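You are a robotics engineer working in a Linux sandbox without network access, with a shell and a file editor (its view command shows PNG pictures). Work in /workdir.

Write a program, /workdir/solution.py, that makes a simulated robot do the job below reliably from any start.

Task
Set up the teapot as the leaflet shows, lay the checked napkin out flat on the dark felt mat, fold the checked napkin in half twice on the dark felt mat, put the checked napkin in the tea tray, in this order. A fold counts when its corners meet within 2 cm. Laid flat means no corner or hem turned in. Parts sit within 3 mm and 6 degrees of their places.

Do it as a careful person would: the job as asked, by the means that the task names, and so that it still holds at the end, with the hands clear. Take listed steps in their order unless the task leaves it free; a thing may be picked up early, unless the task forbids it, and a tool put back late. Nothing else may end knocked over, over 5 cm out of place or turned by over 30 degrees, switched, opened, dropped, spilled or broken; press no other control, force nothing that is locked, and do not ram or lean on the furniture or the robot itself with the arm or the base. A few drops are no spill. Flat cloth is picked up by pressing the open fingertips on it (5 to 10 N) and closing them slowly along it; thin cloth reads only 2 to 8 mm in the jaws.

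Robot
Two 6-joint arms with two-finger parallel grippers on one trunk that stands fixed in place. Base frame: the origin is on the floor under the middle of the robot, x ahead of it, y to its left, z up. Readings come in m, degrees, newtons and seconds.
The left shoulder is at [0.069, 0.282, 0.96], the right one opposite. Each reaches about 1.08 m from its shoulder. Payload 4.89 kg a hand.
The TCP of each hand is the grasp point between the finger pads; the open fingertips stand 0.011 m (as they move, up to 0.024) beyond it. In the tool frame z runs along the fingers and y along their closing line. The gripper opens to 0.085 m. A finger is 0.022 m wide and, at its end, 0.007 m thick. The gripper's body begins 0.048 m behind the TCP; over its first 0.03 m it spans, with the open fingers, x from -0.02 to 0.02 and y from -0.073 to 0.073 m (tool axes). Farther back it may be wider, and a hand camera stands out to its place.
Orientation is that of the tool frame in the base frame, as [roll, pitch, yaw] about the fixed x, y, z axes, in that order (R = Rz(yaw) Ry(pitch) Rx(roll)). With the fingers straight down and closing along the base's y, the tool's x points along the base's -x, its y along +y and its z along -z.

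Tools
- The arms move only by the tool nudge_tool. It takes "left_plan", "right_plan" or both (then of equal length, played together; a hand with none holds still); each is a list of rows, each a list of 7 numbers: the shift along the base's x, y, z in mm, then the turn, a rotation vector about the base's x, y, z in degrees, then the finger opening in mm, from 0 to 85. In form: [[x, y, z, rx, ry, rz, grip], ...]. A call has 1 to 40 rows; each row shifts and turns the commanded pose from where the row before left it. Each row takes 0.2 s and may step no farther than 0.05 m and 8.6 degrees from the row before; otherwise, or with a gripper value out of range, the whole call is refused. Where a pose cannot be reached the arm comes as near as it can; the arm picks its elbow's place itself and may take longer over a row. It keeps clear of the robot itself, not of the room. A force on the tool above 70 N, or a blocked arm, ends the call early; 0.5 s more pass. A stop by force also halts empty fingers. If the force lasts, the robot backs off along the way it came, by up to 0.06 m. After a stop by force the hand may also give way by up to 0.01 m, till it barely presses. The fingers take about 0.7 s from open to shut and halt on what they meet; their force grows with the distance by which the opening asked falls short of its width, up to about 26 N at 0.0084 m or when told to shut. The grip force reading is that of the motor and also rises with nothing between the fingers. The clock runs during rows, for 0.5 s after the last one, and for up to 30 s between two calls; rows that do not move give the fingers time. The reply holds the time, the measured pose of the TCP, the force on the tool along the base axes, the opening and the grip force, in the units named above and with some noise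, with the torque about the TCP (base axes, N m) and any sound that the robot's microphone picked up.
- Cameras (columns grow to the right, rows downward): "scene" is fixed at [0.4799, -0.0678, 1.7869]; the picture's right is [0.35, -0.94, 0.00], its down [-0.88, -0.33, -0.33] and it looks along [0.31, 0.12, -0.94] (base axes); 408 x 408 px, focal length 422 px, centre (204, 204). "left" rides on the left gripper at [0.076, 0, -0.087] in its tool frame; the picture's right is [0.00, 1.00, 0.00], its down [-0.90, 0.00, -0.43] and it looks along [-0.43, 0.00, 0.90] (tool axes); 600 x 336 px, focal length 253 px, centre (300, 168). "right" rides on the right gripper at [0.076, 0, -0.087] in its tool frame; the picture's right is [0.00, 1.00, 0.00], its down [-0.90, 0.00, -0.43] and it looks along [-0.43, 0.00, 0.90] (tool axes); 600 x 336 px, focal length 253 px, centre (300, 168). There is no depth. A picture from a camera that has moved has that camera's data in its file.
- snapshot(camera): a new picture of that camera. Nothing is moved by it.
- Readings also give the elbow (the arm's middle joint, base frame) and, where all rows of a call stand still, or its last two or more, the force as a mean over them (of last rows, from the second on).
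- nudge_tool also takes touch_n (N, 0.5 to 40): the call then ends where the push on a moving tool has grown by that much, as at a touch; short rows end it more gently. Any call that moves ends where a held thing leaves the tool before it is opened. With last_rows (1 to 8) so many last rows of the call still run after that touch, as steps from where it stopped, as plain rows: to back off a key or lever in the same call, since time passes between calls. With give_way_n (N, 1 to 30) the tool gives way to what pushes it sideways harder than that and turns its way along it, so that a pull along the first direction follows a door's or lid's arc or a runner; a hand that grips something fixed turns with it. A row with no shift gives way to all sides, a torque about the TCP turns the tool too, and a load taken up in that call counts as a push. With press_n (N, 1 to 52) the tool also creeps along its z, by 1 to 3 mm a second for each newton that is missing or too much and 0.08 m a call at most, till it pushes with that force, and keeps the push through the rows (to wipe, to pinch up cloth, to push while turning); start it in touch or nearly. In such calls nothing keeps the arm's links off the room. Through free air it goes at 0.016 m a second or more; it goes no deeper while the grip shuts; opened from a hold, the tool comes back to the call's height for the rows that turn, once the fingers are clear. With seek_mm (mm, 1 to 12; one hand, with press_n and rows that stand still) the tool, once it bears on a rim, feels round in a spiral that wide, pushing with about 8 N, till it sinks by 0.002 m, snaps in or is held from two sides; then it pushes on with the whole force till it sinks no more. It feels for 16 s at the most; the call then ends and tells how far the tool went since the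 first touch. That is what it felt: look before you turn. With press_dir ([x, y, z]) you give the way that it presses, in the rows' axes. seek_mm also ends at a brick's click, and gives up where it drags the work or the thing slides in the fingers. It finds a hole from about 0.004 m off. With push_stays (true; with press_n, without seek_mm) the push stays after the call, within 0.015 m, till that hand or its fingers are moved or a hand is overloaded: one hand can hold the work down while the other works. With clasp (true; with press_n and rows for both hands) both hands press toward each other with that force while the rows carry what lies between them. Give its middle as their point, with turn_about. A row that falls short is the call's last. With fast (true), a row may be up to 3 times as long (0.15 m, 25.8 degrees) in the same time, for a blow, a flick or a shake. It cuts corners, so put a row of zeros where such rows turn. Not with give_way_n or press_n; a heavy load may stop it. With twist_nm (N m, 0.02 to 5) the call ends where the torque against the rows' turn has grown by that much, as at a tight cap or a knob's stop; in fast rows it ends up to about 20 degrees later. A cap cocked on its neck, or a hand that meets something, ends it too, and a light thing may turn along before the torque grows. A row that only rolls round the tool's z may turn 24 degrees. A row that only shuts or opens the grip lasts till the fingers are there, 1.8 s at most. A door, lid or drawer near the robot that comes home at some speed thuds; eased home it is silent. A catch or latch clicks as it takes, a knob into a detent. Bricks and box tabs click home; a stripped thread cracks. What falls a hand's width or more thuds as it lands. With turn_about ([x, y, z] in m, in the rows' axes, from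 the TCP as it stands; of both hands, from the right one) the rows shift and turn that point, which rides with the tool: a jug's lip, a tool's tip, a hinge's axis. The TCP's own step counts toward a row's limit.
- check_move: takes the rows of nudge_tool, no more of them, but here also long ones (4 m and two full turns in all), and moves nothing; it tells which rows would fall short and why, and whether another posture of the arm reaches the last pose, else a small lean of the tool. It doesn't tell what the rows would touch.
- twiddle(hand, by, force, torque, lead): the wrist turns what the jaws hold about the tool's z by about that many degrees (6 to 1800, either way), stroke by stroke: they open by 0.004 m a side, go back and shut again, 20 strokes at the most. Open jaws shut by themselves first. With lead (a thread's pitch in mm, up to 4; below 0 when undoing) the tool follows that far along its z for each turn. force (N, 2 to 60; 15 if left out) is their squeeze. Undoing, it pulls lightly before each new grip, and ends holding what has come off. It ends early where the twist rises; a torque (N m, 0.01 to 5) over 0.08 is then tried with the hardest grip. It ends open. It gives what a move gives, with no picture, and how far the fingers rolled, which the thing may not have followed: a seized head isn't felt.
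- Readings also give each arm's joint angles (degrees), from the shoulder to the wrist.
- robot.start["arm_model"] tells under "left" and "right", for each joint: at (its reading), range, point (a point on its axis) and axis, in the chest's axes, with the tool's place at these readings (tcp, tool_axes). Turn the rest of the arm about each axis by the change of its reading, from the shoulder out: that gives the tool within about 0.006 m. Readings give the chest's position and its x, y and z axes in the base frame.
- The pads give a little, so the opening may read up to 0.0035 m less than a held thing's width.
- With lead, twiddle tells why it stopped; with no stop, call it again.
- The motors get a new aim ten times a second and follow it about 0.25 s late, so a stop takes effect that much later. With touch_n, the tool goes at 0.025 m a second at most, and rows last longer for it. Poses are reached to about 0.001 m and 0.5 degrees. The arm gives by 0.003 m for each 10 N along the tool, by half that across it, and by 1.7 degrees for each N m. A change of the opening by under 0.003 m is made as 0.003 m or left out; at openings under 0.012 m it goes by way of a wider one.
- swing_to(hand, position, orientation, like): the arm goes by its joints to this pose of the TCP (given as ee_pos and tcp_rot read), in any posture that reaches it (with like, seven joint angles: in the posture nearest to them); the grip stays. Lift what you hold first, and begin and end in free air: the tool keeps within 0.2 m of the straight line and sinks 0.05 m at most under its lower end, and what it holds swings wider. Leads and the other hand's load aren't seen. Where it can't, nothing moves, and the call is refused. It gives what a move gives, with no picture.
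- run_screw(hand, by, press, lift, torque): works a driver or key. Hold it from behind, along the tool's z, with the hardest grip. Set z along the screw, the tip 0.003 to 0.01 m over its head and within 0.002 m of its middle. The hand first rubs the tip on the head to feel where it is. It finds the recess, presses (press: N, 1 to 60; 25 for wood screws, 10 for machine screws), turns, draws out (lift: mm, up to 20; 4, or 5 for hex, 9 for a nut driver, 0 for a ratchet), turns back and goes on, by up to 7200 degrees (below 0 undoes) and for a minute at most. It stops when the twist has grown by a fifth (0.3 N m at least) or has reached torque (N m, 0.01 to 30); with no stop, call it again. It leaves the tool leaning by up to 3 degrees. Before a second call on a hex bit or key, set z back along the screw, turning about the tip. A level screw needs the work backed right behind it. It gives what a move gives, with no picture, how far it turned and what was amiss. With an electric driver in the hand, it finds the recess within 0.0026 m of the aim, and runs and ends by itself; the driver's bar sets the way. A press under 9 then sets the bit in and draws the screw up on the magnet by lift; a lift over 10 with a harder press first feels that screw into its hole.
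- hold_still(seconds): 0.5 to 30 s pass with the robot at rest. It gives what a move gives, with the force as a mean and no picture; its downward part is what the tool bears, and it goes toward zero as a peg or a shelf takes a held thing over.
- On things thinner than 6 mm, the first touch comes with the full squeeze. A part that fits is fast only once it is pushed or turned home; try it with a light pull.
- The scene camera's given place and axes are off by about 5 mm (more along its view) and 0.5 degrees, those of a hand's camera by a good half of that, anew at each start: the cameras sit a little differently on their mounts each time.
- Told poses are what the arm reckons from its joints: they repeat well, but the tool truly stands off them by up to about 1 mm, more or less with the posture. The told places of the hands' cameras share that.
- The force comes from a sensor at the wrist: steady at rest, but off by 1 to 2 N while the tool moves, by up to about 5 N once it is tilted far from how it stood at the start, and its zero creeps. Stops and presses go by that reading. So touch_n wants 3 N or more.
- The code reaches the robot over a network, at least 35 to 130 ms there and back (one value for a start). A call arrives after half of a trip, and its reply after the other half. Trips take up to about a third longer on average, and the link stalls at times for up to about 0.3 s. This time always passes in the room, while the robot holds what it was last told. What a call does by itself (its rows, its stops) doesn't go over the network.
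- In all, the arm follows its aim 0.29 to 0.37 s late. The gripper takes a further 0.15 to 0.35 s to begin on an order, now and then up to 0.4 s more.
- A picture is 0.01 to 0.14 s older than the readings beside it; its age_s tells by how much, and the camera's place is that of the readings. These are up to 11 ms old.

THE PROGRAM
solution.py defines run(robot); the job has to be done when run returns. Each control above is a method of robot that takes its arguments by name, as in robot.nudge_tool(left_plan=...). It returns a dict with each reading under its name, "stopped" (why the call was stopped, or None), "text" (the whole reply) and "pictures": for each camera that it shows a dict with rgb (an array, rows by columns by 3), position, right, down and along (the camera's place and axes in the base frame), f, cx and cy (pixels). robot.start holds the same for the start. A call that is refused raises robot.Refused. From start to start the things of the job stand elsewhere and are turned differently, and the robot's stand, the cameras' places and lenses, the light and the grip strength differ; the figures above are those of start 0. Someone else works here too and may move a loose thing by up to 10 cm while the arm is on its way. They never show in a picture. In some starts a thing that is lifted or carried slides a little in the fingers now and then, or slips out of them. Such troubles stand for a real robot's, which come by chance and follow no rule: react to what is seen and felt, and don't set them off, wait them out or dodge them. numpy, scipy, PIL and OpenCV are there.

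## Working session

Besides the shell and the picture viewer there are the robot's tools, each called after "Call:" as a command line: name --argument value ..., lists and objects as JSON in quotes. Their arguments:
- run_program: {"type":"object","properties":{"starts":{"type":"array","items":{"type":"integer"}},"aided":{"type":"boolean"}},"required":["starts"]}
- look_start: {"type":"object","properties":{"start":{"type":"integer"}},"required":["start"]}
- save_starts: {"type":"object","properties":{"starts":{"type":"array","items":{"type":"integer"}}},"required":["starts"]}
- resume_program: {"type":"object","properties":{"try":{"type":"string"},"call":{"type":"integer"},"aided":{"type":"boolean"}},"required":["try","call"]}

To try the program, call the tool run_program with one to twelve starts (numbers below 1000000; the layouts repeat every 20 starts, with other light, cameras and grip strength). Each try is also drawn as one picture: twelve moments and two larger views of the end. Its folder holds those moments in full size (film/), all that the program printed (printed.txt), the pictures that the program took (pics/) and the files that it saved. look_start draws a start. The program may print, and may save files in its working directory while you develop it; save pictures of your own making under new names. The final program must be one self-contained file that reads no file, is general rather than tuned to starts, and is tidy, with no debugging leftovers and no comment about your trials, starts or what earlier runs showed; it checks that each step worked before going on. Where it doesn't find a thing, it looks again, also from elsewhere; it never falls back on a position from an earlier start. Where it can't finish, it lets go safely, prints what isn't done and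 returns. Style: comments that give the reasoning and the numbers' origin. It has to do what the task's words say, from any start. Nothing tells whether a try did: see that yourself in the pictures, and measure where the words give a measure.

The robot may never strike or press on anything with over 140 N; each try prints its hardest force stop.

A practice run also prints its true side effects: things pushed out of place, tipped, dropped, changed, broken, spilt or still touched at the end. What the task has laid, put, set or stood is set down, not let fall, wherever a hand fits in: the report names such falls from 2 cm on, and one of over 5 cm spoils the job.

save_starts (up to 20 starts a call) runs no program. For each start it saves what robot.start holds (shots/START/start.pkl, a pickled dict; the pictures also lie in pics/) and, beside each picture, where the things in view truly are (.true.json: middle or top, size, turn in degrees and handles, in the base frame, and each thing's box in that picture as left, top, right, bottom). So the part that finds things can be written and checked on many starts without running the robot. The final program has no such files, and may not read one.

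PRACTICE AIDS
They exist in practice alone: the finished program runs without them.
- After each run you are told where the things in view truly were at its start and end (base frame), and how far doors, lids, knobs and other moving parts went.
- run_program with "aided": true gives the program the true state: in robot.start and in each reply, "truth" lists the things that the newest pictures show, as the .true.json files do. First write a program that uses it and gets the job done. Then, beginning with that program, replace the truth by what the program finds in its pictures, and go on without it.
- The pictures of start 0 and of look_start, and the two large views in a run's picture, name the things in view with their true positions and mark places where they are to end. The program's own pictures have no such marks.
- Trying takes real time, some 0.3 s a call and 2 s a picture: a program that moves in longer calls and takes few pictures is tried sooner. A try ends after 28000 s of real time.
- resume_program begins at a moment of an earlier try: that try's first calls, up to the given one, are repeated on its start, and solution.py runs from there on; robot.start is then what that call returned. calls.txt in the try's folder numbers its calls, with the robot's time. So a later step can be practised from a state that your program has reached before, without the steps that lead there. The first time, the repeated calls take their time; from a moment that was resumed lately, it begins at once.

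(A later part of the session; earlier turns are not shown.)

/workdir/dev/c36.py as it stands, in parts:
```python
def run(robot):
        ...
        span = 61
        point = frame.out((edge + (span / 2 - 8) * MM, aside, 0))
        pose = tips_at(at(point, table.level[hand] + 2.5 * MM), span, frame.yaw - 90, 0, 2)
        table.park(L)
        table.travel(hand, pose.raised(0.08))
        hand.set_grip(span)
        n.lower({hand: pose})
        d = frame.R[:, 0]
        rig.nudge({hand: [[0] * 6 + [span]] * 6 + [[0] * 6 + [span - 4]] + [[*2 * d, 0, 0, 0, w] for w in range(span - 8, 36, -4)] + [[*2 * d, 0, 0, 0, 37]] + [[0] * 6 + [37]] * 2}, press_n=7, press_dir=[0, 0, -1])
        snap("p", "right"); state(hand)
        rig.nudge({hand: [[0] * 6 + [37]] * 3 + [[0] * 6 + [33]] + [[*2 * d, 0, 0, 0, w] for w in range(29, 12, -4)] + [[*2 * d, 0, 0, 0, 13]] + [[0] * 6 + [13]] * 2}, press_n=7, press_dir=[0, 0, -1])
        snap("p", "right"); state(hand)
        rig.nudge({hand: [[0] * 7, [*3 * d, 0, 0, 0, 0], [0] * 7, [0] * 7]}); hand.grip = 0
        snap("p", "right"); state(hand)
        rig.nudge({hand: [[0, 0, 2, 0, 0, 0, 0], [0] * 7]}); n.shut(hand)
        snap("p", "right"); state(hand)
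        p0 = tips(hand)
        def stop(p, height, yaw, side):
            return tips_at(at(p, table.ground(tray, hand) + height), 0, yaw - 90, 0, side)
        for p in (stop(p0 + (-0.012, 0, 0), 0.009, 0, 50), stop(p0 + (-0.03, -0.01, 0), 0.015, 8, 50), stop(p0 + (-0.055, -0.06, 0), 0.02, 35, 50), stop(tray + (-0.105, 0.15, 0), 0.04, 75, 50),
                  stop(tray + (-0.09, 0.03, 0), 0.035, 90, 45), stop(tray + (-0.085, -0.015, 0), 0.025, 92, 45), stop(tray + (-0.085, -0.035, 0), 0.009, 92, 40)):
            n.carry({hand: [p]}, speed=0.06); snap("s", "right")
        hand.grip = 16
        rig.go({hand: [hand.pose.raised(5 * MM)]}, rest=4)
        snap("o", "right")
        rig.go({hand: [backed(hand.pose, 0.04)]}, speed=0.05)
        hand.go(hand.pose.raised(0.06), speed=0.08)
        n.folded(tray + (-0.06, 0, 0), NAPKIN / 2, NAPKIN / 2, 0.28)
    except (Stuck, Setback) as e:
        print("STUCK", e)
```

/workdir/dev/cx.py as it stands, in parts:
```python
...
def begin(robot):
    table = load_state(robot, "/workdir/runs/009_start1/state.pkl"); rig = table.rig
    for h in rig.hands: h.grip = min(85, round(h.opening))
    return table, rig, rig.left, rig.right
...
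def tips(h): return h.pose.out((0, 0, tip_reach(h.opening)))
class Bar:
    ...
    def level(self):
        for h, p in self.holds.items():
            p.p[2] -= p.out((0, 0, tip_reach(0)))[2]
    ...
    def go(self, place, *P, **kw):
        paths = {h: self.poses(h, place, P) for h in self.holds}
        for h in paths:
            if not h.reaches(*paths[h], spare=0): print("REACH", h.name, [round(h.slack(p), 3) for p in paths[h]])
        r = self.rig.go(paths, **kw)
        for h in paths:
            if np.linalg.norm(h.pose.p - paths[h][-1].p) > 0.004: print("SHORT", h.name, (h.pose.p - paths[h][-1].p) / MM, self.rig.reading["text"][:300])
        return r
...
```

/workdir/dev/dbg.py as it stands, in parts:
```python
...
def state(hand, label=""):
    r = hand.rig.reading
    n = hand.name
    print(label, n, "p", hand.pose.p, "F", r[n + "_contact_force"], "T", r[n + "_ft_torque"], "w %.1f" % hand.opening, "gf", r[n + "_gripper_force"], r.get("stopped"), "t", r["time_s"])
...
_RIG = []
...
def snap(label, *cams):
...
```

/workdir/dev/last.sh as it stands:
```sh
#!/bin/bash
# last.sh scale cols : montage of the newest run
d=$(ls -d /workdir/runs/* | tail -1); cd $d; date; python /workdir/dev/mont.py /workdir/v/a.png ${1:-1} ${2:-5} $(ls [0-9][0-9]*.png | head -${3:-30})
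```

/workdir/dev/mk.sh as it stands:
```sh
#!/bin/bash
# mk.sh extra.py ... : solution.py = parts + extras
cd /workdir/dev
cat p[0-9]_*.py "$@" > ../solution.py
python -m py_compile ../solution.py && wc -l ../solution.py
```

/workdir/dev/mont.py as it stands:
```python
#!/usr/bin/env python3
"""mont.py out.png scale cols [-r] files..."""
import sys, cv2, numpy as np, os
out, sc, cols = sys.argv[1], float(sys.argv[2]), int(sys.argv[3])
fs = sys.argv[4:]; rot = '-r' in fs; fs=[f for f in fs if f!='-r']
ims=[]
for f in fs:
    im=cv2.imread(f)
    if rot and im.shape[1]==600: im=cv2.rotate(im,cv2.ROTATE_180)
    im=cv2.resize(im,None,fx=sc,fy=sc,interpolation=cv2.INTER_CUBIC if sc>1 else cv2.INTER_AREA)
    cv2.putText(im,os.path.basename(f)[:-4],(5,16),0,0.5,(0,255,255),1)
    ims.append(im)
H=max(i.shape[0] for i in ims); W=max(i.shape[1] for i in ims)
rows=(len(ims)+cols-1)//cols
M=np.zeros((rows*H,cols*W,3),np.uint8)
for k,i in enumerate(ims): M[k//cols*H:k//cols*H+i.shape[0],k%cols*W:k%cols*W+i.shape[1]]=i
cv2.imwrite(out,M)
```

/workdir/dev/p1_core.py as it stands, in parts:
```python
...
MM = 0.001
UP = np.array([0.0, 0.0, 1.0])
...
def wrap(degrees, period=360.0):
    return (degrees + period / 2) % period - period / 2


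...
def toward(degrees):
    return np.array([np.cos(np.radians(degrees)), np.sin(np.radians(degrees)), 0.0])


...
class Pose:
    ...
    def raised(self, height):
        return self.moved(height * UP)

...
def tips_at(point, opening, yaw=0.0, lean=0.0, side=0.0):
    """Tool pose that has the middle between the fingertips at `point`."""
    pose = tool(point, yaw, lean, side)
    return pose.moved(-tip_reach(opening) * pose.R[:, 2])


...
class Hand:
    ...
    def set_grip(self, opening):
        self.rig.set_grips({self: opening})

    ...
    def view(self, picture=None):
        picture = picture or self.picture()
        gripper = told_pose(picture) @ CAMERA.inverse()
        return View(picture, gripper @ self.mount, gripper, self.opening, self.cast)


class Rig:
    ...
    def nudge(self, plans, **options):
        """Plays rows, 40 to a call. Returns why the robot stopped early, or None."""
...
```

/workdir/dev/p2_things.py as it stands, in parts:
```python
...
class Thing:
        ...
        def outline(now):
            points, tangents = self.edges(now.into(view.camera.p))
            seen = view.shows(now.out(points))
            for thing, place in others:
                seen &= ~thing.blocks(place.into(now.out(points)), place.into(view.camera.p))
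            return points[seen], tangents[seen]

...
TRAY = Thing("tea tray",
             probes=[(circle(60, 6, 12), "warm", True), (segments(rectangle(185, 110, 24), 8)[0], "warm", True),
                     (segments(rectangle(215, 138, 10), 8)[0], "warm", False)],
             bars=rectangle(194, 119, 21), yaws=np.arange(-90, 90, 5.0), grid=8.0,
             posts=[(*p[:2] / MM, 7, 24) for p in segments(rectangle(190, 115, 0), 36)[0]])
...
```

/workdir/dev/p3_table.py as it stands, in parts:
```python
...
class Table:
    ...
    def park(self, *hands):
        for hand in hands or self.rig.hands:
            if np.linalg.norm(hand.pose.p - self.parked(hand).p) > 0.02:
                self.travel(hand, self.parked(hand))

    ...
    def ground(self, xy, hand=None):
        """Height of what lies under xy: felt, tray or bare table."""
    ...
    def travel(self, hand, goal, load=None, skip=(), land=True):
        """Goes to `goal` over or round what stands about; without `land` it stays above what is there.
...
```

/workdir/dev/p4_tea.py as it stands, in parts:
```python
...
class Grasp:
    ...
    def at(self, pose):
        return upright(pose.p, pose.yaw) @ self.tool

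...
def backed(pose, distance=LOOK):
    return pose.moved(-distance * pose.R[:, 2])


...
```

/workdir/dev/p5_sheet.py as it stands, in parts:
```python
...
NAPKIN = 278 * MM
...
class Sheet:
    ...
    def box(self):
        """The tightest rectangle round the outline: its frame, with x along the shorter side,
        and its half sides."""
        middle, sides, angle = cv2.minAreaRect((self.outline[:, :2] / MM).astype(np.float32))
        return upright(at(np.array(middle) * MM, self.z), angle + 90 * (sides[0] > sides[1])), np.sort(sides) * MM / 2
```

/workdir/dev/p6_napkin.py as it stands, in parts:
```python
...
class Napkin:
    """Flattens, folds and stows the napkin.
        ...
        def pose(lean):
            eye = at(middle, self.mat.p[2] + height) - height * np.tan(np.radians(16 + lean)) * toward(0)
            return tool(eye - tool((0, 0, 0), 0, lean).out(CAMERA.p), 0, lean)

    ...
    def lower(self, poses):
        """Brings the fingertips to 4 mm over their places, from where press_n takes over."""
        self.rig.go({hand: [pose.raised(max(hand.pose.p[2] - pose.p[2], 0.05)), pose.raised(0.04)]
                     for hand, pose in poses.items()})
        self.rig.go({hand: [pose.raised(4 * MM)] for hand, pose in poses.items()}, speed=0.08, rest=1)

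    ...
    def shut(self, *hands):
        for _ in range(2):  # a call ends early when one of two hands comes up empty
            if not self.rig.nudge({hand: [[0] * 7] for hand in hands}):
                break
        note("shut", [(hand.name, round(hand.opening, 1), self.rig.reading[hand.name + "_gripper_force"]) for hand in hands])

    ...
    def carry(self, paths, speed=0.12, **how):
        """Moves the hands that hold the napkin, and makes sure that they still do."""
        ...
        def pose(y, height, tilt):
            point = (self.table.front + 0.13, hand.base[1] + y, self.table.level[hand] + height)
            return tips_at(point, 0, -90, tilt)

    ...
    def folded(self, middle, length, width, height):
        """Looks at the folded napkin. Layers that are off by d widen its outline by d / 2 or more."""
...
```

Call:
resume_program --try "049_start1" --call 335 --aided true

```text
start 1: the program ran to its end; ended at 641 s after 36 calls; force stops 0; side effects: none; picture: runs/056_start1/film.png
truly, at the start (base frame, m): tealight glass middle [0.716, -0.19, 0.749], turned 104.0 degrees; tealight middle [0.701, -0.1, 0.751], turned 128.0 degrees; warmer cross middle [0.724, 0.044, 0.75], turned -48.0 degrees; teapot middle [0.907, 0.044, 0.781], turned 112.0 degrees; tea infuser middle [0.791, -0.19, 0.773], turned -86.0 degrees; teapot lid middle [0.853, -0.113, 0.759], turned 176.0 degrees; checked napkin middle [0.797, 0.299, 0.758], its own corners [[0.742, 0.395, 0.757], [0.775, 0.283, 0.741], [0.828, 0.185, 0.741], [0.843, 0.395, 0.741]], 33% lying open; dark felt mat top [0.828, -0.03, 0.743], turned 180.0 degrees; tea tray top [0.843, -0.36, 0.746], turned 180.0 degrees; tea tray middle [0.843, -0.36, 0.752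], turned -90.0 degrees
truly, at the end (base frame, m): tealight glass middle [0.97, -0.36, 0.758], turned 74.0 degrees; tealight middle [0.97, -0.36, 0.764], turned 105.0 degrees; warmer cross middle [0.97, -0.361, 0.789], turned -90.0 degrees; teapot middle [0.97, -0.358, 0.834], turned -90.0 degrees; tea infuser middle [0.971, -0.359, 0.852], turned -100.0 degrees; teapot lid middle [0.972, -0.359, 0.891], turned 159.0 degrees; checked napkin middle [0.759, -0.342, 0.751], its own corners [[0.684, -0.272, 0.751], [0.7, -0.288, 0.749], [0.688, -0.312, 0.752], [0.684, -0.27, 0.747]], 28% lying open; dark felt mat top [0.828, -0.03, 0.743], turned 180.0 degrees; tea tray top [0.843, -0.36, 0.746], turned 180.0 degrees; tea tray middle [0.843, -0.36, 0.752], turned -90.0 degrees; tea warmer middle [0.971, -0.36, 0.768], turned -90.0 degrees
01p t 609.6 open 0.25 K [[906, -7, 744], [907, -14, 745], [898, -13, 751], [896, -9, 744]] tips [[420, 450, 986], [796, -66, 744]] w [15.7, 35.6]
 right p [ 0.795  -0.0657  0.7674] F [-3.1, -0.6, 5.5] T [0.0, -0.01, 0.03] w 35.6 gf 1.4 None t 609.6
02p t 613.7 open 0.23 K [[908, -8, 744], [910, -14, 744], [901, -12, 750], [896, -9, 744]] tips [[420, 450, 986], [809, -66, 745]] w [15.7, 13.7]
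 right p [ 0.8076 -0.0657  0.7695] F [-2.3, 1.4, 6.2] T [0.08, 0.03, 0.02] w 13.7 gf 3.5 None t 613.7
03p t 615.6 open 0.22 K [[909, -9, 744], [911, -14, 744], [903, -12, 750], [896, -9, 744]] tips [[420, 450, 986], [811, -66, 746]] w [15.7, 12.0]
 right p [ 0.8096 -0.0657  0.7696] F [-3.4, 0.8, 6.2] T [0.0, 0.08, 0.04] w 12.0 gf 18.1 None t 615.6
shut [('right', 12.0, 18.3)]
04p t 617.8 open 0.22 K [[909, -9, 744], [911, -15, 744], [903, -13, 750], [896, -9, 744]] tips [[420, 450, 986], [811, -66, 746]] w [15.7, 12.0]
 right p [ 0.81   -0.0661  0.7697] F [-2.1, 1.5, 4.1] T [0.02, 0.07, 0.03] w 12.0 gf 18.3 None t 617.8
05s t 620.1 open 0.24 K [[912, -10, 744], [902, -15, 745], [881, -7, 746], [899, -9, 744]] tips [[420, 450, 986], [799, -67, 752]] w [15.7, 3.1]
06s t 621.5 open 0.25 K [[890, -5, 744], [877, -15, 746], [856, -9, 747], [891, -7, 744]] tips [[420, 450, 986], [781, -76, 760]] w [15.7, 3.1]
07s t 623.7 open 0.26 K [[819, -10, 745], [813, -28, 746], [790, -32, 747], [822, -11, 744]] tips [[420, 450, 986], [756, -126, 765]] w [15.7, 3.1]
08s t 626.4 open 0.25 K [[713, -85, 746], [718, -105, 746], [702, -122, 749], [715, -84, 744]] tips [[420, 450, 986], [736, -208, 785]] w [15.7, 2.8]
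09s t 629.5 open 0.26 K [[683, -214, 754], [699, -230, 764], [686, -251, 768], [684, -216, 747]] tips [[420, 450, 986], [752, -328, 779]] w [15.7, 2.8]
10s t 631.3 open 0.26 K [[685, -259, 752], [701, -275, 749], [689, -298, 752], [686, -256, 747]] tips [[420, 450, 986], [756, -373, 770]] w [15.7, 2.8]
11s t 632.7 open 0.28 K [[684, -272, 751], [700, -289, 749], [688, -313, 754], [684, -270, 747]] tips [[420, 450, 986], [757, -393, 754]] w [15.7, 3.6]
12o t 634.5 open 0.28 K [[684, -272, 751], [700, -288, 749], [688, -312, 751], [684, -270, 747]] tips [[420, 450, 986], [757, -393, 758]] w [15.7, 15.7]
13look t 640.8 open 0.28 top 0.775 K [[684, -272, 751], [700, -288, 749], [688, -312, 752], [684, -270, 747]] near 27.0 all 42.0
folded? [0.1447 0.1571] 0.272 6.756 [ 0.7616 -0.3357  0.7465]
STUCK the corners do not meet
```

```bash
/workdir/dev/last.sh 1 5 36
```

```text
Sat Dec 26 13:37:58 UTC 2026
```

View /workdir/v/a.png

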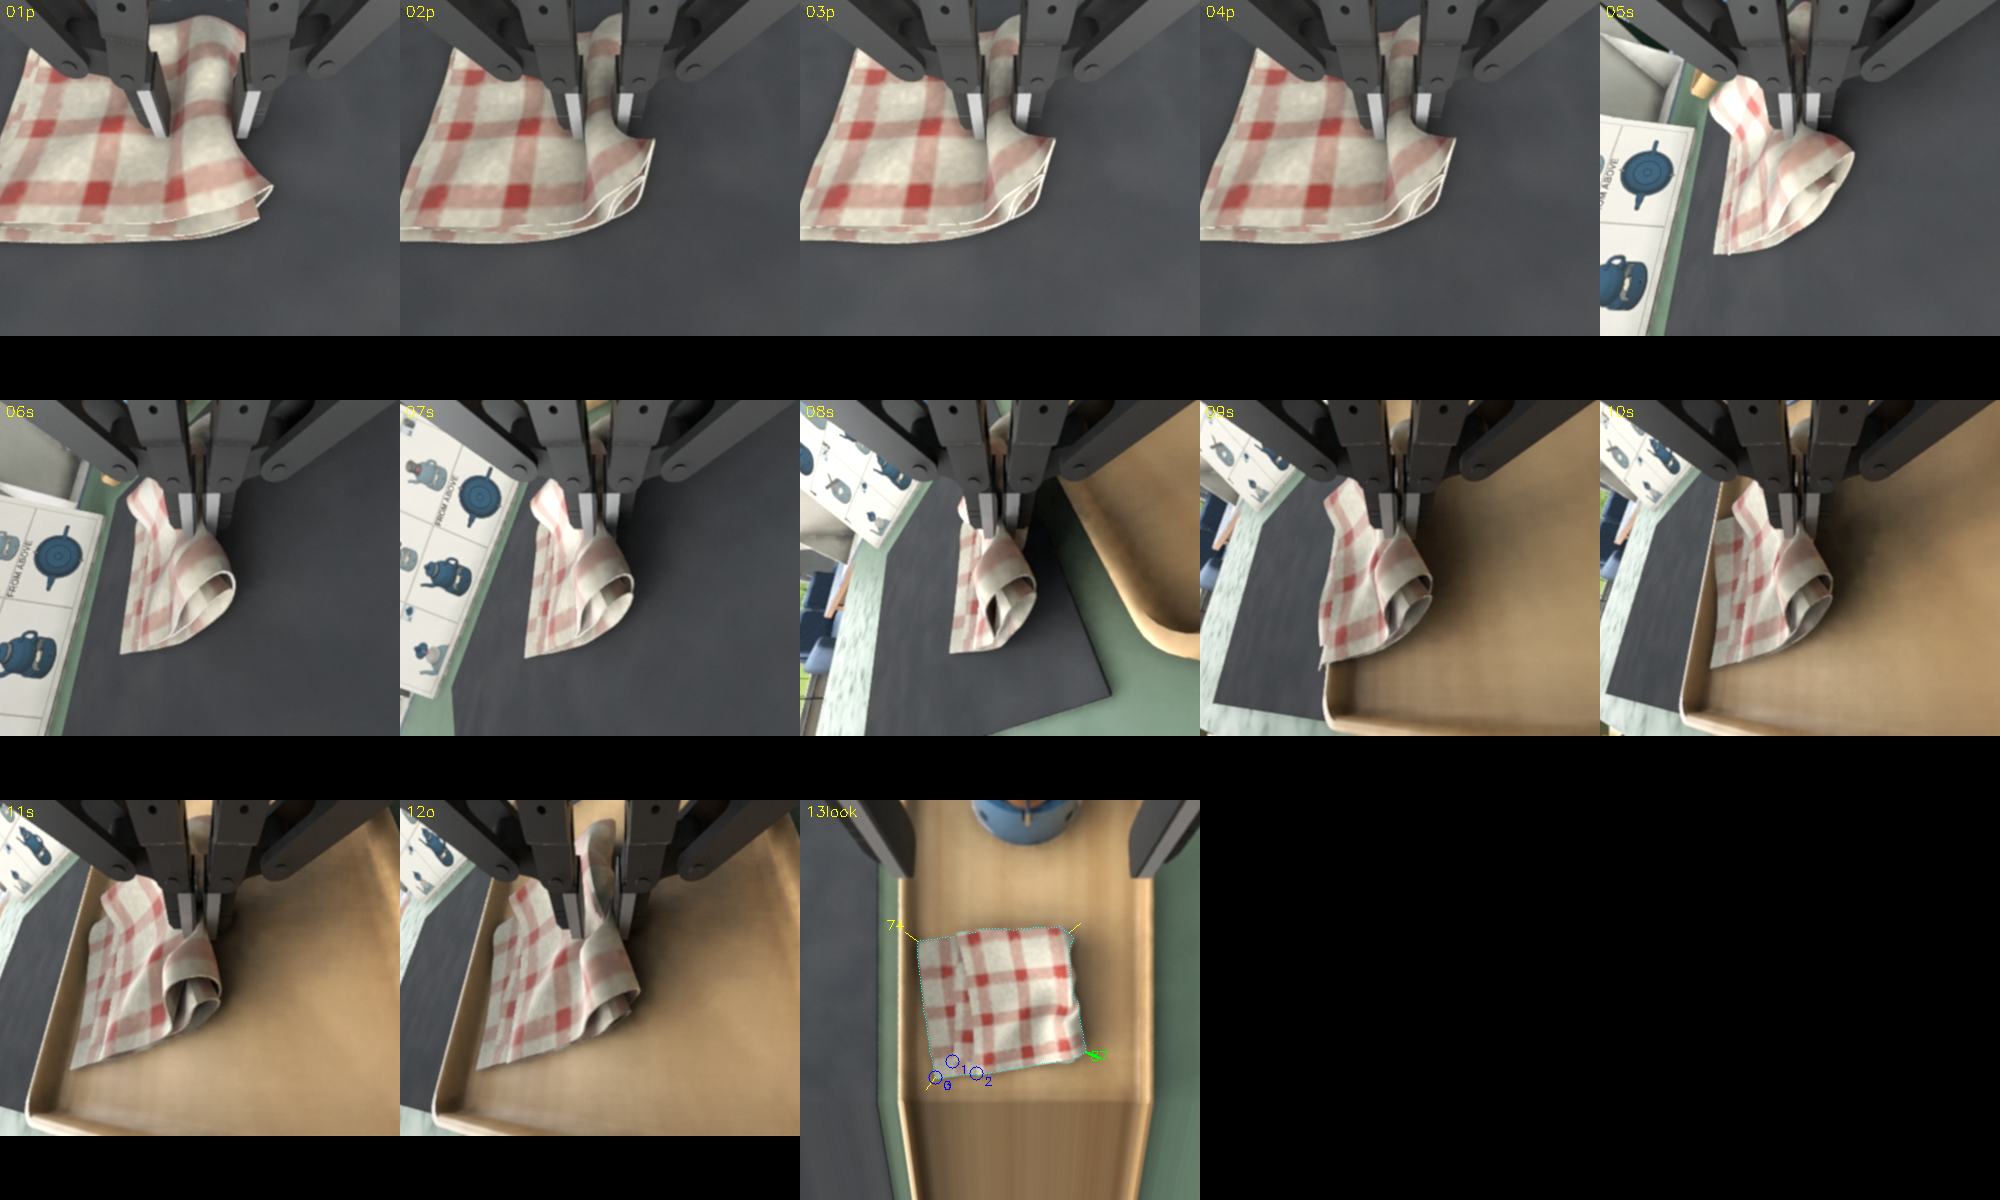

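```bash
cd /workdir/dev; python - <<'EOF'
s=open('c36.py').read()
a=s.index("        rig.nudge({hand: [[0] * 6 + [span]] * 6")
b=s.index("        p0 = tips(hand)")
s=s[:a]+"""        rig.nudge({hand: [[0] * 6 + [span]] * 6 + [[0] * 6 + [span - 4]] + [[*2 * d, 0, 0, 0, w] for w in range(span - 8, 12, -4)] + [[*2 * d, 0, 0, 0, 13]] + [[0] * 6 + [13]] * 2}, press_n=6, press_dir=[0, 0, -1])
        snap("p", "right"); state(hand)
        rig.nudge({hand: [[0, 0, 3.5, 0, 0, 0, 13], [*2 * d, 0, 0, 0, 0], [0] * 7]}); hand.grip = 0; n.shut(hand)
        snap("p", "right"); state(hand)
"""+s[b:]
a=s.index("        for p in (stop(p0")
b=s.index("        n.folded(")
s=s[:a]+"""        for p in (stop(p0 + (-0.012, 0, 0), 0.008, 0, 5), stop(p0 + (-0.035, -0.01, 0), 0.012, 8, 10), stop(p0 + (-0.065, -0.06, 0), 0.02, 35, 10), stop(tray + (-0.105, 0.15, 0), 0.035, 75, 10),
                  stop(tray + (-0.09, 0.03, 0), 0.03, 90, 10), stop(tray + (-0.085, -0.01, 0), 0.02, 92, 5), stop(tray + (-0.085, -0.025, 0), 0.005, 92, 2)):
            n.carry({hand: [p]}, speed=0.06); snap("s", "right")
        rig.nudge({hand: [[0] * 7] * 4 + [[0, -5, 0, 0, 0, 0, 13]] + [[0, -2, 0, 0, 0, 0, w] for w in range(17, 62, 4)] + [[0] * 6 + [61]] * 2}, press_n=3, press_dir=[0, 0, -1]); hand.grip = 61
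        snap("o", "right")
        hand.go(hand.pose.raised(0.06), speed=0.08)
"""+s[b:]
open('c36.py','w').write(s)
EOF
./mk.sh dbg.py cx.py c36.py
```

```text
2038 ../solution.py
```

Call:
resume_program --try "049_start1" --call 335 --aided true

```text
start 1: the program ran to its end; ended at 638 s after 31 calls; force stops 0; side effects: none; picture: runs/057_start1/film.png
truly, at the start (base frame, m): tealight glass middle [0.716, -0.19, 0.749], turned 104.0 degrees; tealight middle [0.701, -0.1, 0.751], turned 128.0 degrees; warmer cross middle [0.724, 0.044, 0.75], turned -48.0 degrees; teapot middle [0.907, 0.044, 0.781], turned 112.0 degrees; tea infuser middle [0.791, -0.19, 0.773], turned -86.0 degrees; teapot lid middle [0.853, -0.113, 0.759], turned 176.0 degrees; checked napkin middle [0.797, 0.299, 0.758], its own corners [[0.742, 0.395, 0.757], [0.775, 0.283, 0.741], [0.828, 0.185, 0.741], [0.843, 0.395, 0.741]], 33% lying open; dark felt mat top [0.828, -0.03, 0.743], turned 180.0 degrees; tea tray top [0.843, -0.36, 0.746], turned 180.0 degrees; tea tray middle [0.843, -0.36, 0.752], turned -90.0 degrees
truly, at the end (base frame, m): tealight glass middle [0.97, -0.36, 0.758], turned 75.0 degrees; tealight middle [0.97, -0.36, 0.764], turned 105.0 degrees; warmer cross middle [0.97, -0.361, 0.789], turned -90.0 degrees; teapot middle [0.97, -0.358, 0.834], turned -90.0 degrees; tea infuser middle [0.971, -0.359, 0.852], turned -100.0 degrees; teapot lid middle [0.972, -0.359, 0.891], turned 159.0 degrees; checked napkin middle [0.757, -0.346, 0.752], its own corners [[0.685, -0.29, 0.748], [0.694, -0.285, 0.748], [0.686, -0.304, 0.756], [0.69, -0.276, 0.747]], 24% lying open; dark felt mat top [0.828, -0.03, 0.743], turned 180.0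 degrees; tea tray top [0.843, -0.36, 0.746], turned 180.0 degrees; tea tray middle [0.843, -0.36, 0.752], turned -90.0 degrees; tea warmer middle [0.971, -0.36, 0.768], turned -90.0 degrees
01p t 610.8 open 0.22 K [[906, -8, 744], [909, -14, 744], [900, -13, 751], [896, -9, 744]] tips [[420, 450, 986], [808, -66, 745]] w [15.7, 12.0]
 right p [ 0.807  -0.066   0.7695] F [-3.4, 0.1, 6.2] T [0.07, 0.06, 0.03] w 12.0 gf 1.7 None t 610.8
shut [('right', 3.6, 20.6)]
02p t 613.1 open 0.22 K [[908, -7, 744], [911, -14, 744], [898, -12, 753], [897, -8, 744]] tips [[420, 450, 986], [811, -66, 746]] w [15.7, 3.6]
 right p [ 0.8096 -0.0663  0.7703] F [0.0, 0.2, 0.3] T [-0.03, 0.07, 0.03] w 3.6 gf 20.6 None t 613.1
03s t 614.5 open 0.23 K [[897, -5, 745], [899, -11, 745], [882, -7, 754], [897, -8, 744]] tips [[420, 450, 986], [798, -67, 752]] w [15.7, 3.6]
04s t 616.1 open 0.23 K [[863, 0, 745], [866, -6, 745], [849, -3, 752], [874, -4, 744]] tips [[420, 450, 986], [775, -76, 757]] w [15.7, 3.6]
05s t 618.1 open 0.23 K [[788, -19, 745], [794, -23, 745], [776, -28, 749], [801, -18, 744]] tips [[420, 450, 986], [746, -126, 764]] w [15.7, 3.6]
06s t 620.6 open 0.22 K [[702, -103, 745], [709, -103, 745], [697, -117, 746], [711, -94, 744]] tips [[420, 450, 986], [737, -207, 780]] w [15.7, 3.1]
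07s t 623.8 open 0.21 K [[680, -250, 765], [687, -247, 768], [678, -262, 758], [686, -234, 772]] tips [[420, 450, 986], [752, -327, 774]] w [15.7, 3.1]
08s t 625.6 open 0.23 K [[683, -279, 748], [690, -275, 748], [683, -295, 753], [688, -261, 747]] tips [[420, 450, 986], [757, -368, 764]] w [15.7, 3.1]
09s t 627.0 open 0.24 K [[684, -290, 748], [691, -286, 748], [685, -307, 757], [689, -272, 747]] tips [[420, 450, 986], [757, -382, 750]] w [15.7, 3.1]
10o t 631.6 open 0.23 K [[685, -290, 747], [694, -285, 748], [686, -304, 756], [690, -276, 746]] tips [[420, 450, 986], [757, -411, 748]] w [15.7, 61.3]
11look t 637.5 open 0.24 top 0.775 K [[685, -290, 748], [694, -285, 748], [686, -304, 756], [690, -276, 747]] near 16.0 all 30.0
folded? [0.1432 0.1457] 0.243 91.782 [ 0.7583 -0.344   0.7465]
```

```bash
/workdir/dev/last.sh 1 4 36
```

```text
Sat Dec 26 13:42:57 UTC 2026
```

View /workdir/v/a.png

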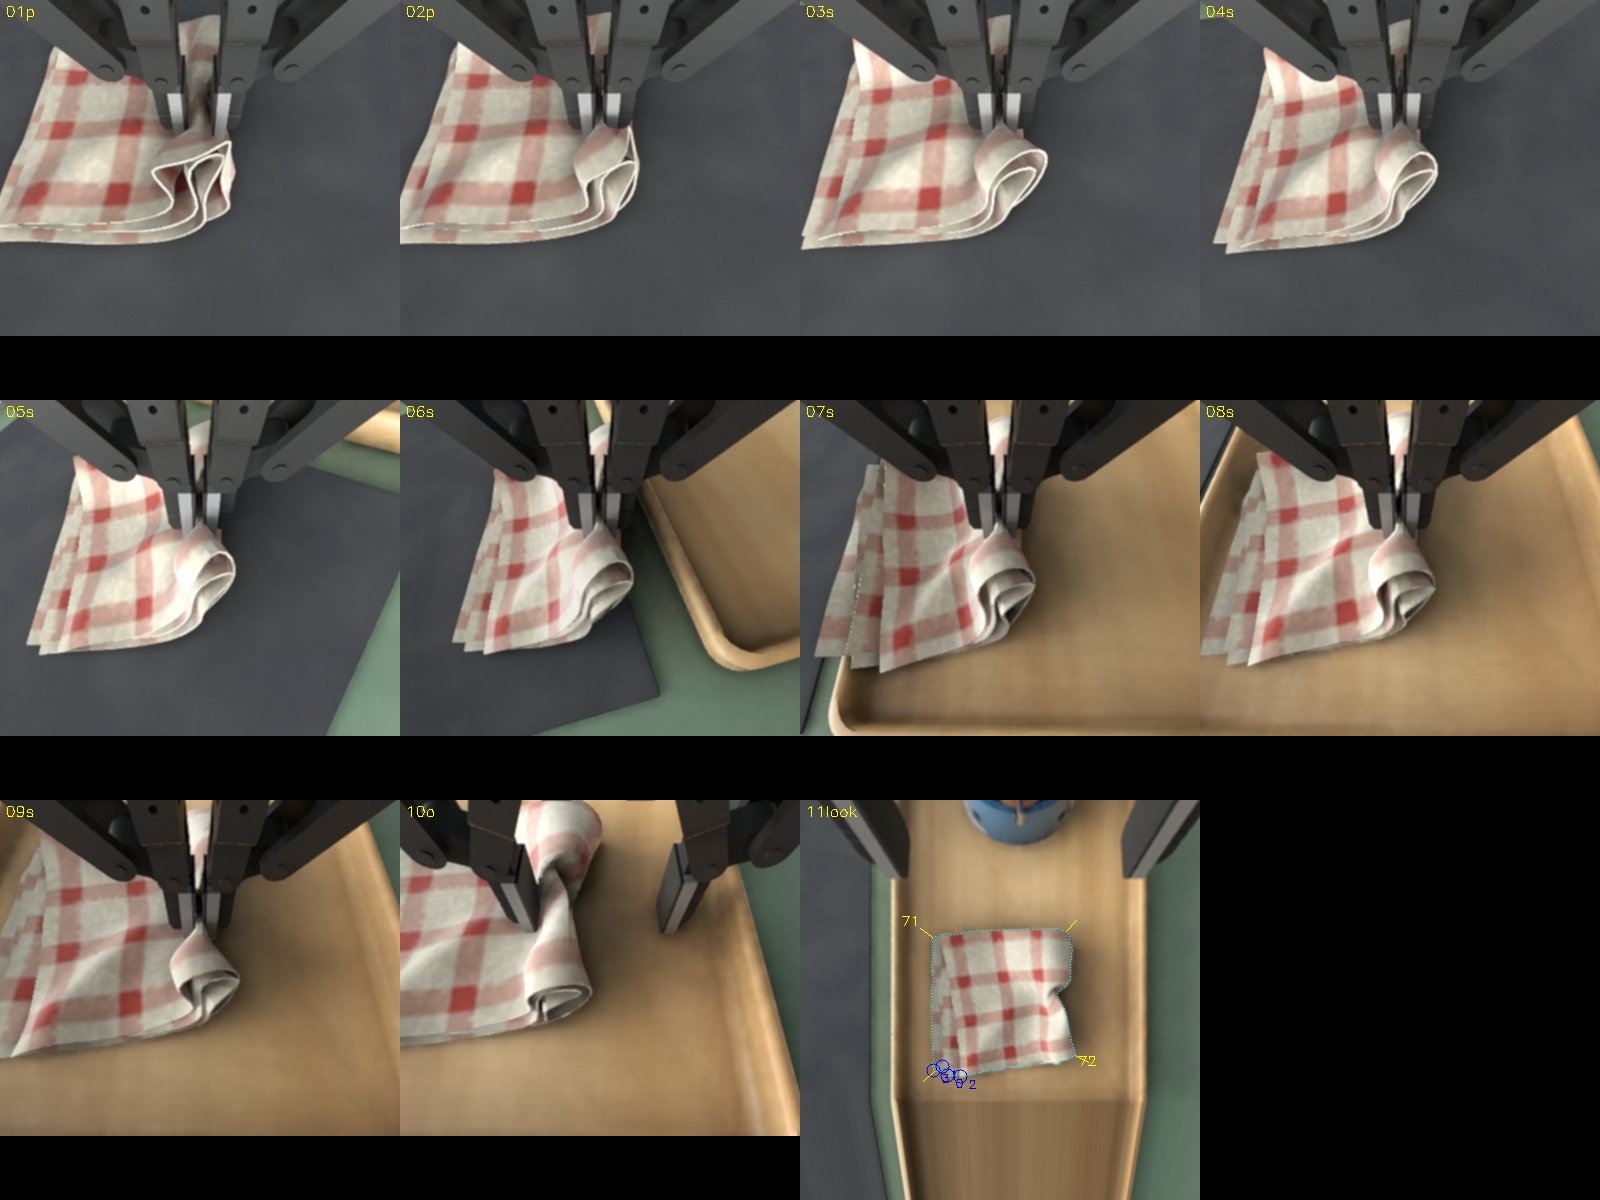

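```bash
cd /workdir/dev; cat > c38.py <<'EOF'
def run(robot):
    table, rig, L, R = begin(robot)
    n = Napkin(table); _RIG[:] = [None, rig]
    try:
        sheet = n.sheet(R.view(), n.mat.p, 0.35, R)
        hand, tray = R, table.place[TRAY].p
        frame, half = sheet.box()
        yaw = wrap(frame.yaw, 90) + 45
        d = toward(yaw)
        tip = sheet.outline[(sheet.outline @ d).argmin()]
        span = 41
        point = tip + (span / 2 - 8) * MM * d
        pose = tips_at(at(point, table.level[hand] + 2.5 * MM), span, yaw - 90, 0, 3)
        table.park(L)
        table.travel(hand, pose.raised(0.08))
        hand.set_grip(span)
        n.lower({hand: pose}); snap("p", "right")
        rig.nudge({hand: [[0] * 6 + [span]] * 6 + [[0] * 6 + [span - 4]] + [[*2 * d, 0, 0, 0, w] for w in range(span - 8, 12, -4)] + [[*2 * d, 0, 0, 0, 13]] + [[0] * 6 + [13]] * 2}, press_n=5, press_dir=[0, 0, -1])
        snap("p", "right"); state(hand)
        rig.nudge({hand: [[0, 0, 3, 0, 0, 0, 13], [*3 * d, 0, 0, 0, 0], [0] * 7]}); hand.grip = 0; n.shut(hand)
        snap("p", "right"); state(hand)
        p0 = tips(hand)
        def stop(p, height, yaw, side):
            return tips_at(at(p, table.ground(tray, hand) + height), 0, yaw - 90, 0, side)
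        for p in (stop(p0 - 0.012 * d, 0.009, yaw, 45), stop(p0 - 0.025 * d + (0, -0.025, 0), 0.015, 65, 45), stop(tray + (-0.075, 0.15, 0), 0.035, 88, 45),
                  stop(tray + (-0.06, 0.03, 0), 0.03, 95, 45), stop(tray + (-0.065, -0.035, 0), 0.025, 85, 40), stop(tray + (-0.095, -0.06, 0), 0.009, 65, 30)):
            n.carry({hand: [p]}, speed=0.06); snap("s", "right")
        hand.grip = 18
        rig.go({hand: [hand.pose.raised(4 * MM)]}, rest=4)
        snap("o", "right")
        rig.go({hand: [backed(hand.pose, 0.04)]}, speed=0.05)
        hand.go(hand.pose.raised(0.06), speed=0.08)
        n.folded(tray + (-0.06, 0, 0), NAPKIN / 2, NAPKIN / 2, 0.28)
    except (Stuck, Setback) as e:
        print("STUCK", e)
EOF
./mk.sh dbg.py cx.py c38.py
```

```text
2038 ../solution.py
```

Call:
resume_program --try "049_start1" --call 335 --aided true

```text
start 1: the program ran to its end; ended at 613 s after 13 calls; force stops 0; side effects: wj napkin is still touched; picture: runs/058_start1/film.png
truly, at the start (base frame, m): tealight glass middle [0.716, -0.19, 0.749], turned 104.0 degrees; tealight middle [0.701, -0.1, 0.751], turned 128.0 degrees; warmer cross middle [0.724, 0.044, 0.75], turned -48.0 degrees; teapot middle [0.907, 0.044, 0.781], turned 112.0 degrees; tea infuser middle [0.791, -0.19, 0.773], turned -86.0 degrees; teapot lid middle [0.853, -0.113, 0.759], turned 176.0 degrees; checked napkin middle [0.797, 0.299, 0.758], its own corners [[0.742, 0.395, 0.757], [0.775, 0.283, 0.741], [0.828, 0.185, 0.741], [0.843, 0.395, 0.741]], 33% lying open; dark felt mat top [0.828, -0.03, 0.743], turned 180.0 degrees; tea tray top [0.843, -0.36, 0.746], turned 180.0 degrees; tea tray middle [0.843, -0.36, 0.752], turned -90.0 degrees
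truly, at the end (base frame, m): tealight glass middle [0.97, -0.36, 0.758], turned 74.0 degrees; warmer cross middle [0.97, -0.361, 0.789], turned -90.0 degrees; teapot middle [0.97, -0.358, 0.834], turned -90.0 degrees; tea infuser middle [0.971, -0.359, 0.852], turned -100.0 degrees; teapot lid middle [0.972, -0.359, 0.891], turned 159.0 degrees; checked napkin middle [0.835, -0.073, 0.745], its own corners [[0.905, -0.007, 0.744], [0.906, -0.013, 0.745], [0.899, -0.012, 0.75], [0.896, -0.009, 0.744]], 27% lying open; dark felt mat top [0.828, -0.03, 0.743], turned 180.0 degrees; tea tray top [0.843, -0.36, 0.746], turned 180.0 degrees; tea tray middle [0.843, -0.36, 0.752], turned -90.0 degrees; tea warmer middle [0.971, -0.36, 0.768], turned -90.0 degrees; tea set leaflet middle [1.158, 0.004, 0.873], turned -95.0 degrees
01p t 604.3 open 0.27 K [[906, -7, 744], [906, -14, 745], [901, -13, 748], [896, -9, 744]] tips [[420, 450, 986], [776, -135, 748]] w [15.7, 41.2]
02p t 608.5 open 0.26 K [[905, -7, 744], [906, -14, 745], [900, -14, 748], [896, -9, 744]] tips [[420, 450, 986], [787, -126, 745]] w [15.7, 11.5]
 right p [ 0.7859 -0.1272  0.7695] F [-2.0, -2.2, 5.4] T [0.06, 0.07, 0.04] w 11.5 gf 0.7 None t 608.5
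shut [('right', 0.0, 0.4)]
03p t 610.8 open 0.26 K [[905, -7, 744], [906, -13, 745], [899, -12, 749], [896, -9, 744]] tips [[420, 450, 986], [789, -124, 746]] w [15.7, 0.0]
 right p [ 0.7876 -0.1248  0.7703] F [-0.1, -0.8, 0.2] T [0.11, 0.02, 0.02] w 0.0 gf 0.4 None t 610.8
lost None [15.699999999999998, 0.0]
STUCK the napkin slipped
```

```bash
/workdir/dev/last.sh 1 4 36
```

```text
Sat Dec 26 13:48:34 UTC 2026
```

View /workdir/v/a.png

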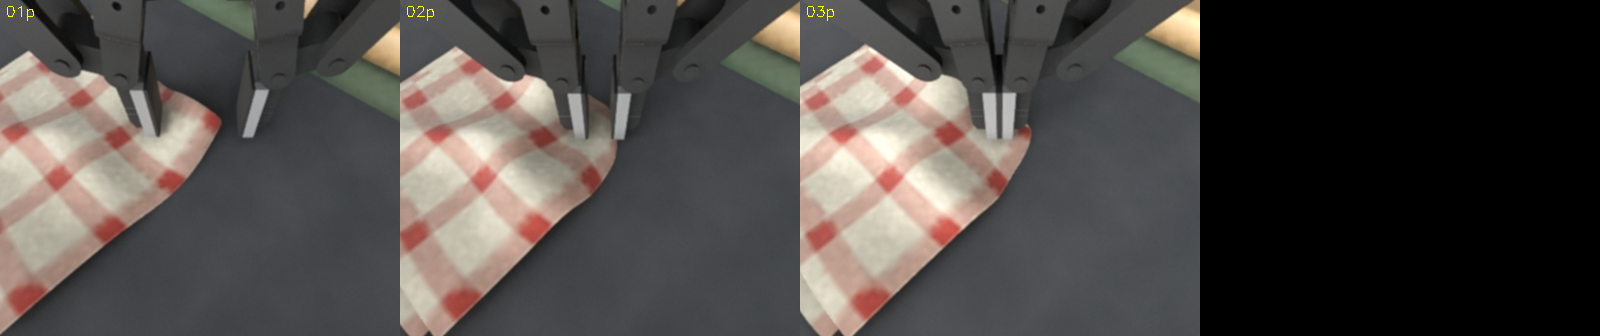

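```bash
cd /workdir/dev; python - <<'EOF'
s=open('c38.py').read()
s=s.replace("table.level[hand] + 2.5 * MM), span, yaw - 90, 0, 3)","table.level[hand] + 5.5 * MM), span, yaw - 90, 0, 12)")
s=s.replace("press_n=5, press_dir","press_n=3, press_dir").replace("[0, 0, 3, 0, 0, 0, 13]","[0, 0, 2, 0, 0, 0, 13]")
s=s.replace("[[*2 * d, 0, 0, 0, w] for w in range(span - 8, 12, -4)]","[[*2 * d - 0.42 * UP, 0, 0, 0, w] for w in range(span - 8, 12, -4)]")
open('c38.py','w').write(s)
EOF
./mk.sh dbg.py cx.py c38.py
```

```text
2038 ../solution.py
```

Call:
resume_program --try "049_start1" --call 335 --aided true

```text
start 1: the program ran to its end; ended at 633 s after 31 calls; force stops 0; side effects: none; picture: runs/059_start1/film.png
truly, at the start (base frame, m): tealight glass middle [0.716, -0.19, 0.749], turned 104.0 degrees; tealight middle [0.701, -0.1, 0.751], turned 128.0 degrees; warmer cross middle [0.724, 0.044, 0.75], turned -48.0 degrees; teapot middle [0.907, 0.044, 0.781], turned 112.0 degrees; tea infuser middle [0.791, -0.19, 0.773], turned -86.0 degrees; teapot lid middle [0.853, -0.113, 0.759], turned 176.0 degrees; checked napkin middle [0.797, 0.299, 0.758], its own corners [[0.742, 0.395, 0.757], [0.775, 0.283, 0.741], [0.828, 0.185, 0.741], [0.843, 0.395, 0.741]], 33% lying open; dark felt mat top [0.828, -0.03, 0.743], turned 180.0 degrees; tea tray top [0.843, -0.36, 0.746], turned 180.0 degrees; tea tray middle [0.843, -0.36, 0.752], turned -90.0 degrees
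truly, at the end (base frame, m): tealight glass middle [0.97, -0.36, 0.758], turned 75.0 degrees; tealight middle [0.97, -0.36, 0.764], turned 105.0 degrees; warmer cross middle [0.97, -0.361, 0.789], turned -90.0 degrees; teapot middle [0.97, -0.358, 0.834], turned -90.0 degrees; tea infuser middle [0.971, -0.359, 0.852], turned -100.0 degrees; teapot lid middle [0.972, -0.359, 0.891], turned 159.0 degrees; checked napkin middle [0.77, -0.339, 0.749], its own corners [[0.798, -0.248, 0.763], [0.809, -0.262, 0.75], [0.797, -0.268, 0.756], [0.789, -0.248, 0.761]], 28% lying open; dark felt mat top [0.828, -0.03, 0.743], turned 180.0 degrees; tea tray top [0.843, -0.36, 0.746], turned 180.0 degrees; tea tray middle [0.843, -0.36, 0.752], turned -90.0 degrees; tea warmer middle [0.971, -0.36, 0.768], turned -90.0 degrees
01p t 604.1 open 0.27 K [[906, -7, 744], [906, -14, 745], [901, -13, 748], [896, -9, 744]] tips [[420, 450, 986], [776, -136, 750]] w [15.7, 41.2]
02p t 608.2 open 0.26 K [[905, -7, 744], [906, -14, 745], [897, -15, 752], [896, -9, 744]] tips [[420, 450, 986], [786, -126, 747]] w [15.7, 11.2]
 right p [ 0.7824 -0.1294  0.7701] F [0.5, -0.9, 2.3] T [0.06, 0.13, 0.05] w 11.2 gf 2.0 None t 608.2
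shut [('right', 2.5, 4.9)]
03p t 611.2 open 0.26 K [[905, -7, 744], [905, -15, 745], [895, -17, 755], [896, -9, 744]] tips [[420, 450, 986], [788, -124, 748]] w [15.7, 2.5]
 right p [ 0.7847 -0.1271  0.7714] F [-0.2, 0.1, 1.5] T [0.0, 0.03, 0.01] w 2.5 gf 4.9 None t 611.2
04s t 613.2 open 0.26 K [[904, -8, 744], [904, -18, 745], [888, -24, 759], [896, -9, 744]] tips [[420, 450, 986], [780, -132, 754]] w [15.7, 2.5]
05s t 615.1 open 0.27 K [[868, -17, 744], [870, -30, 746], [853, -38, 758], [860, -17, 744]] tips [[420, 450, 986], [770, -165, 760]] w [15.7, 2.5]
06s t 617.1 open 0.26 K [[820, -46, 745], [825, -58, 746], [812, -69, 755], [813, -48, 744]] tips [[420, 450, 986], [766, -208, 780]] w [15.7, 2.5]
07s t 620.3 open 0.28 K [[761, -151, 751], [777, -163, 747], [768, -175, 756], [754, -154, 744]] tips [[420, 450, 986], [782, -327, 774]] w [15.7, 2.5]
08s t 622.5 open 0.27 K [[773, -233, 790], [790, -239, 777], [779, -244, 772], [765, -226, 780]] tips [[420, 450, 986], [777, -393, 770]] w [15.7, 2.5]
09s t 624.3 open 0.28 K [[798, -248, 763], [809, -263, 750], [794, -271, 759], [789, -248, 761]] tips [[420, 450, 986], [747, -417, 754]] w [15.7, 3.1]
10o t 626.0 open 0.28 K [[798, -248, 763], [809, -262, 750], [797, -268, 756], [789, -248, 761]] tips [[420, 450, 986], [747, -417, 757]] w [15.7, 17.9]
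11look t 632.7 open 0.28 top 0.763 K [[798, -248, 763], [809, -262, 750], [797, -268, 756], [789, -248, 761]] near 15.0 all 27.0
folded? [0.1476 0.1599] 0.263 25.727 [ 0.7744 -0.3408  0.7465]
STUCK the corners do not meet
```

```bash
/workdir/dev/last.sh 1 4 36
```

```text
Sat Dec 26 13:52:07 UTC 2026
```

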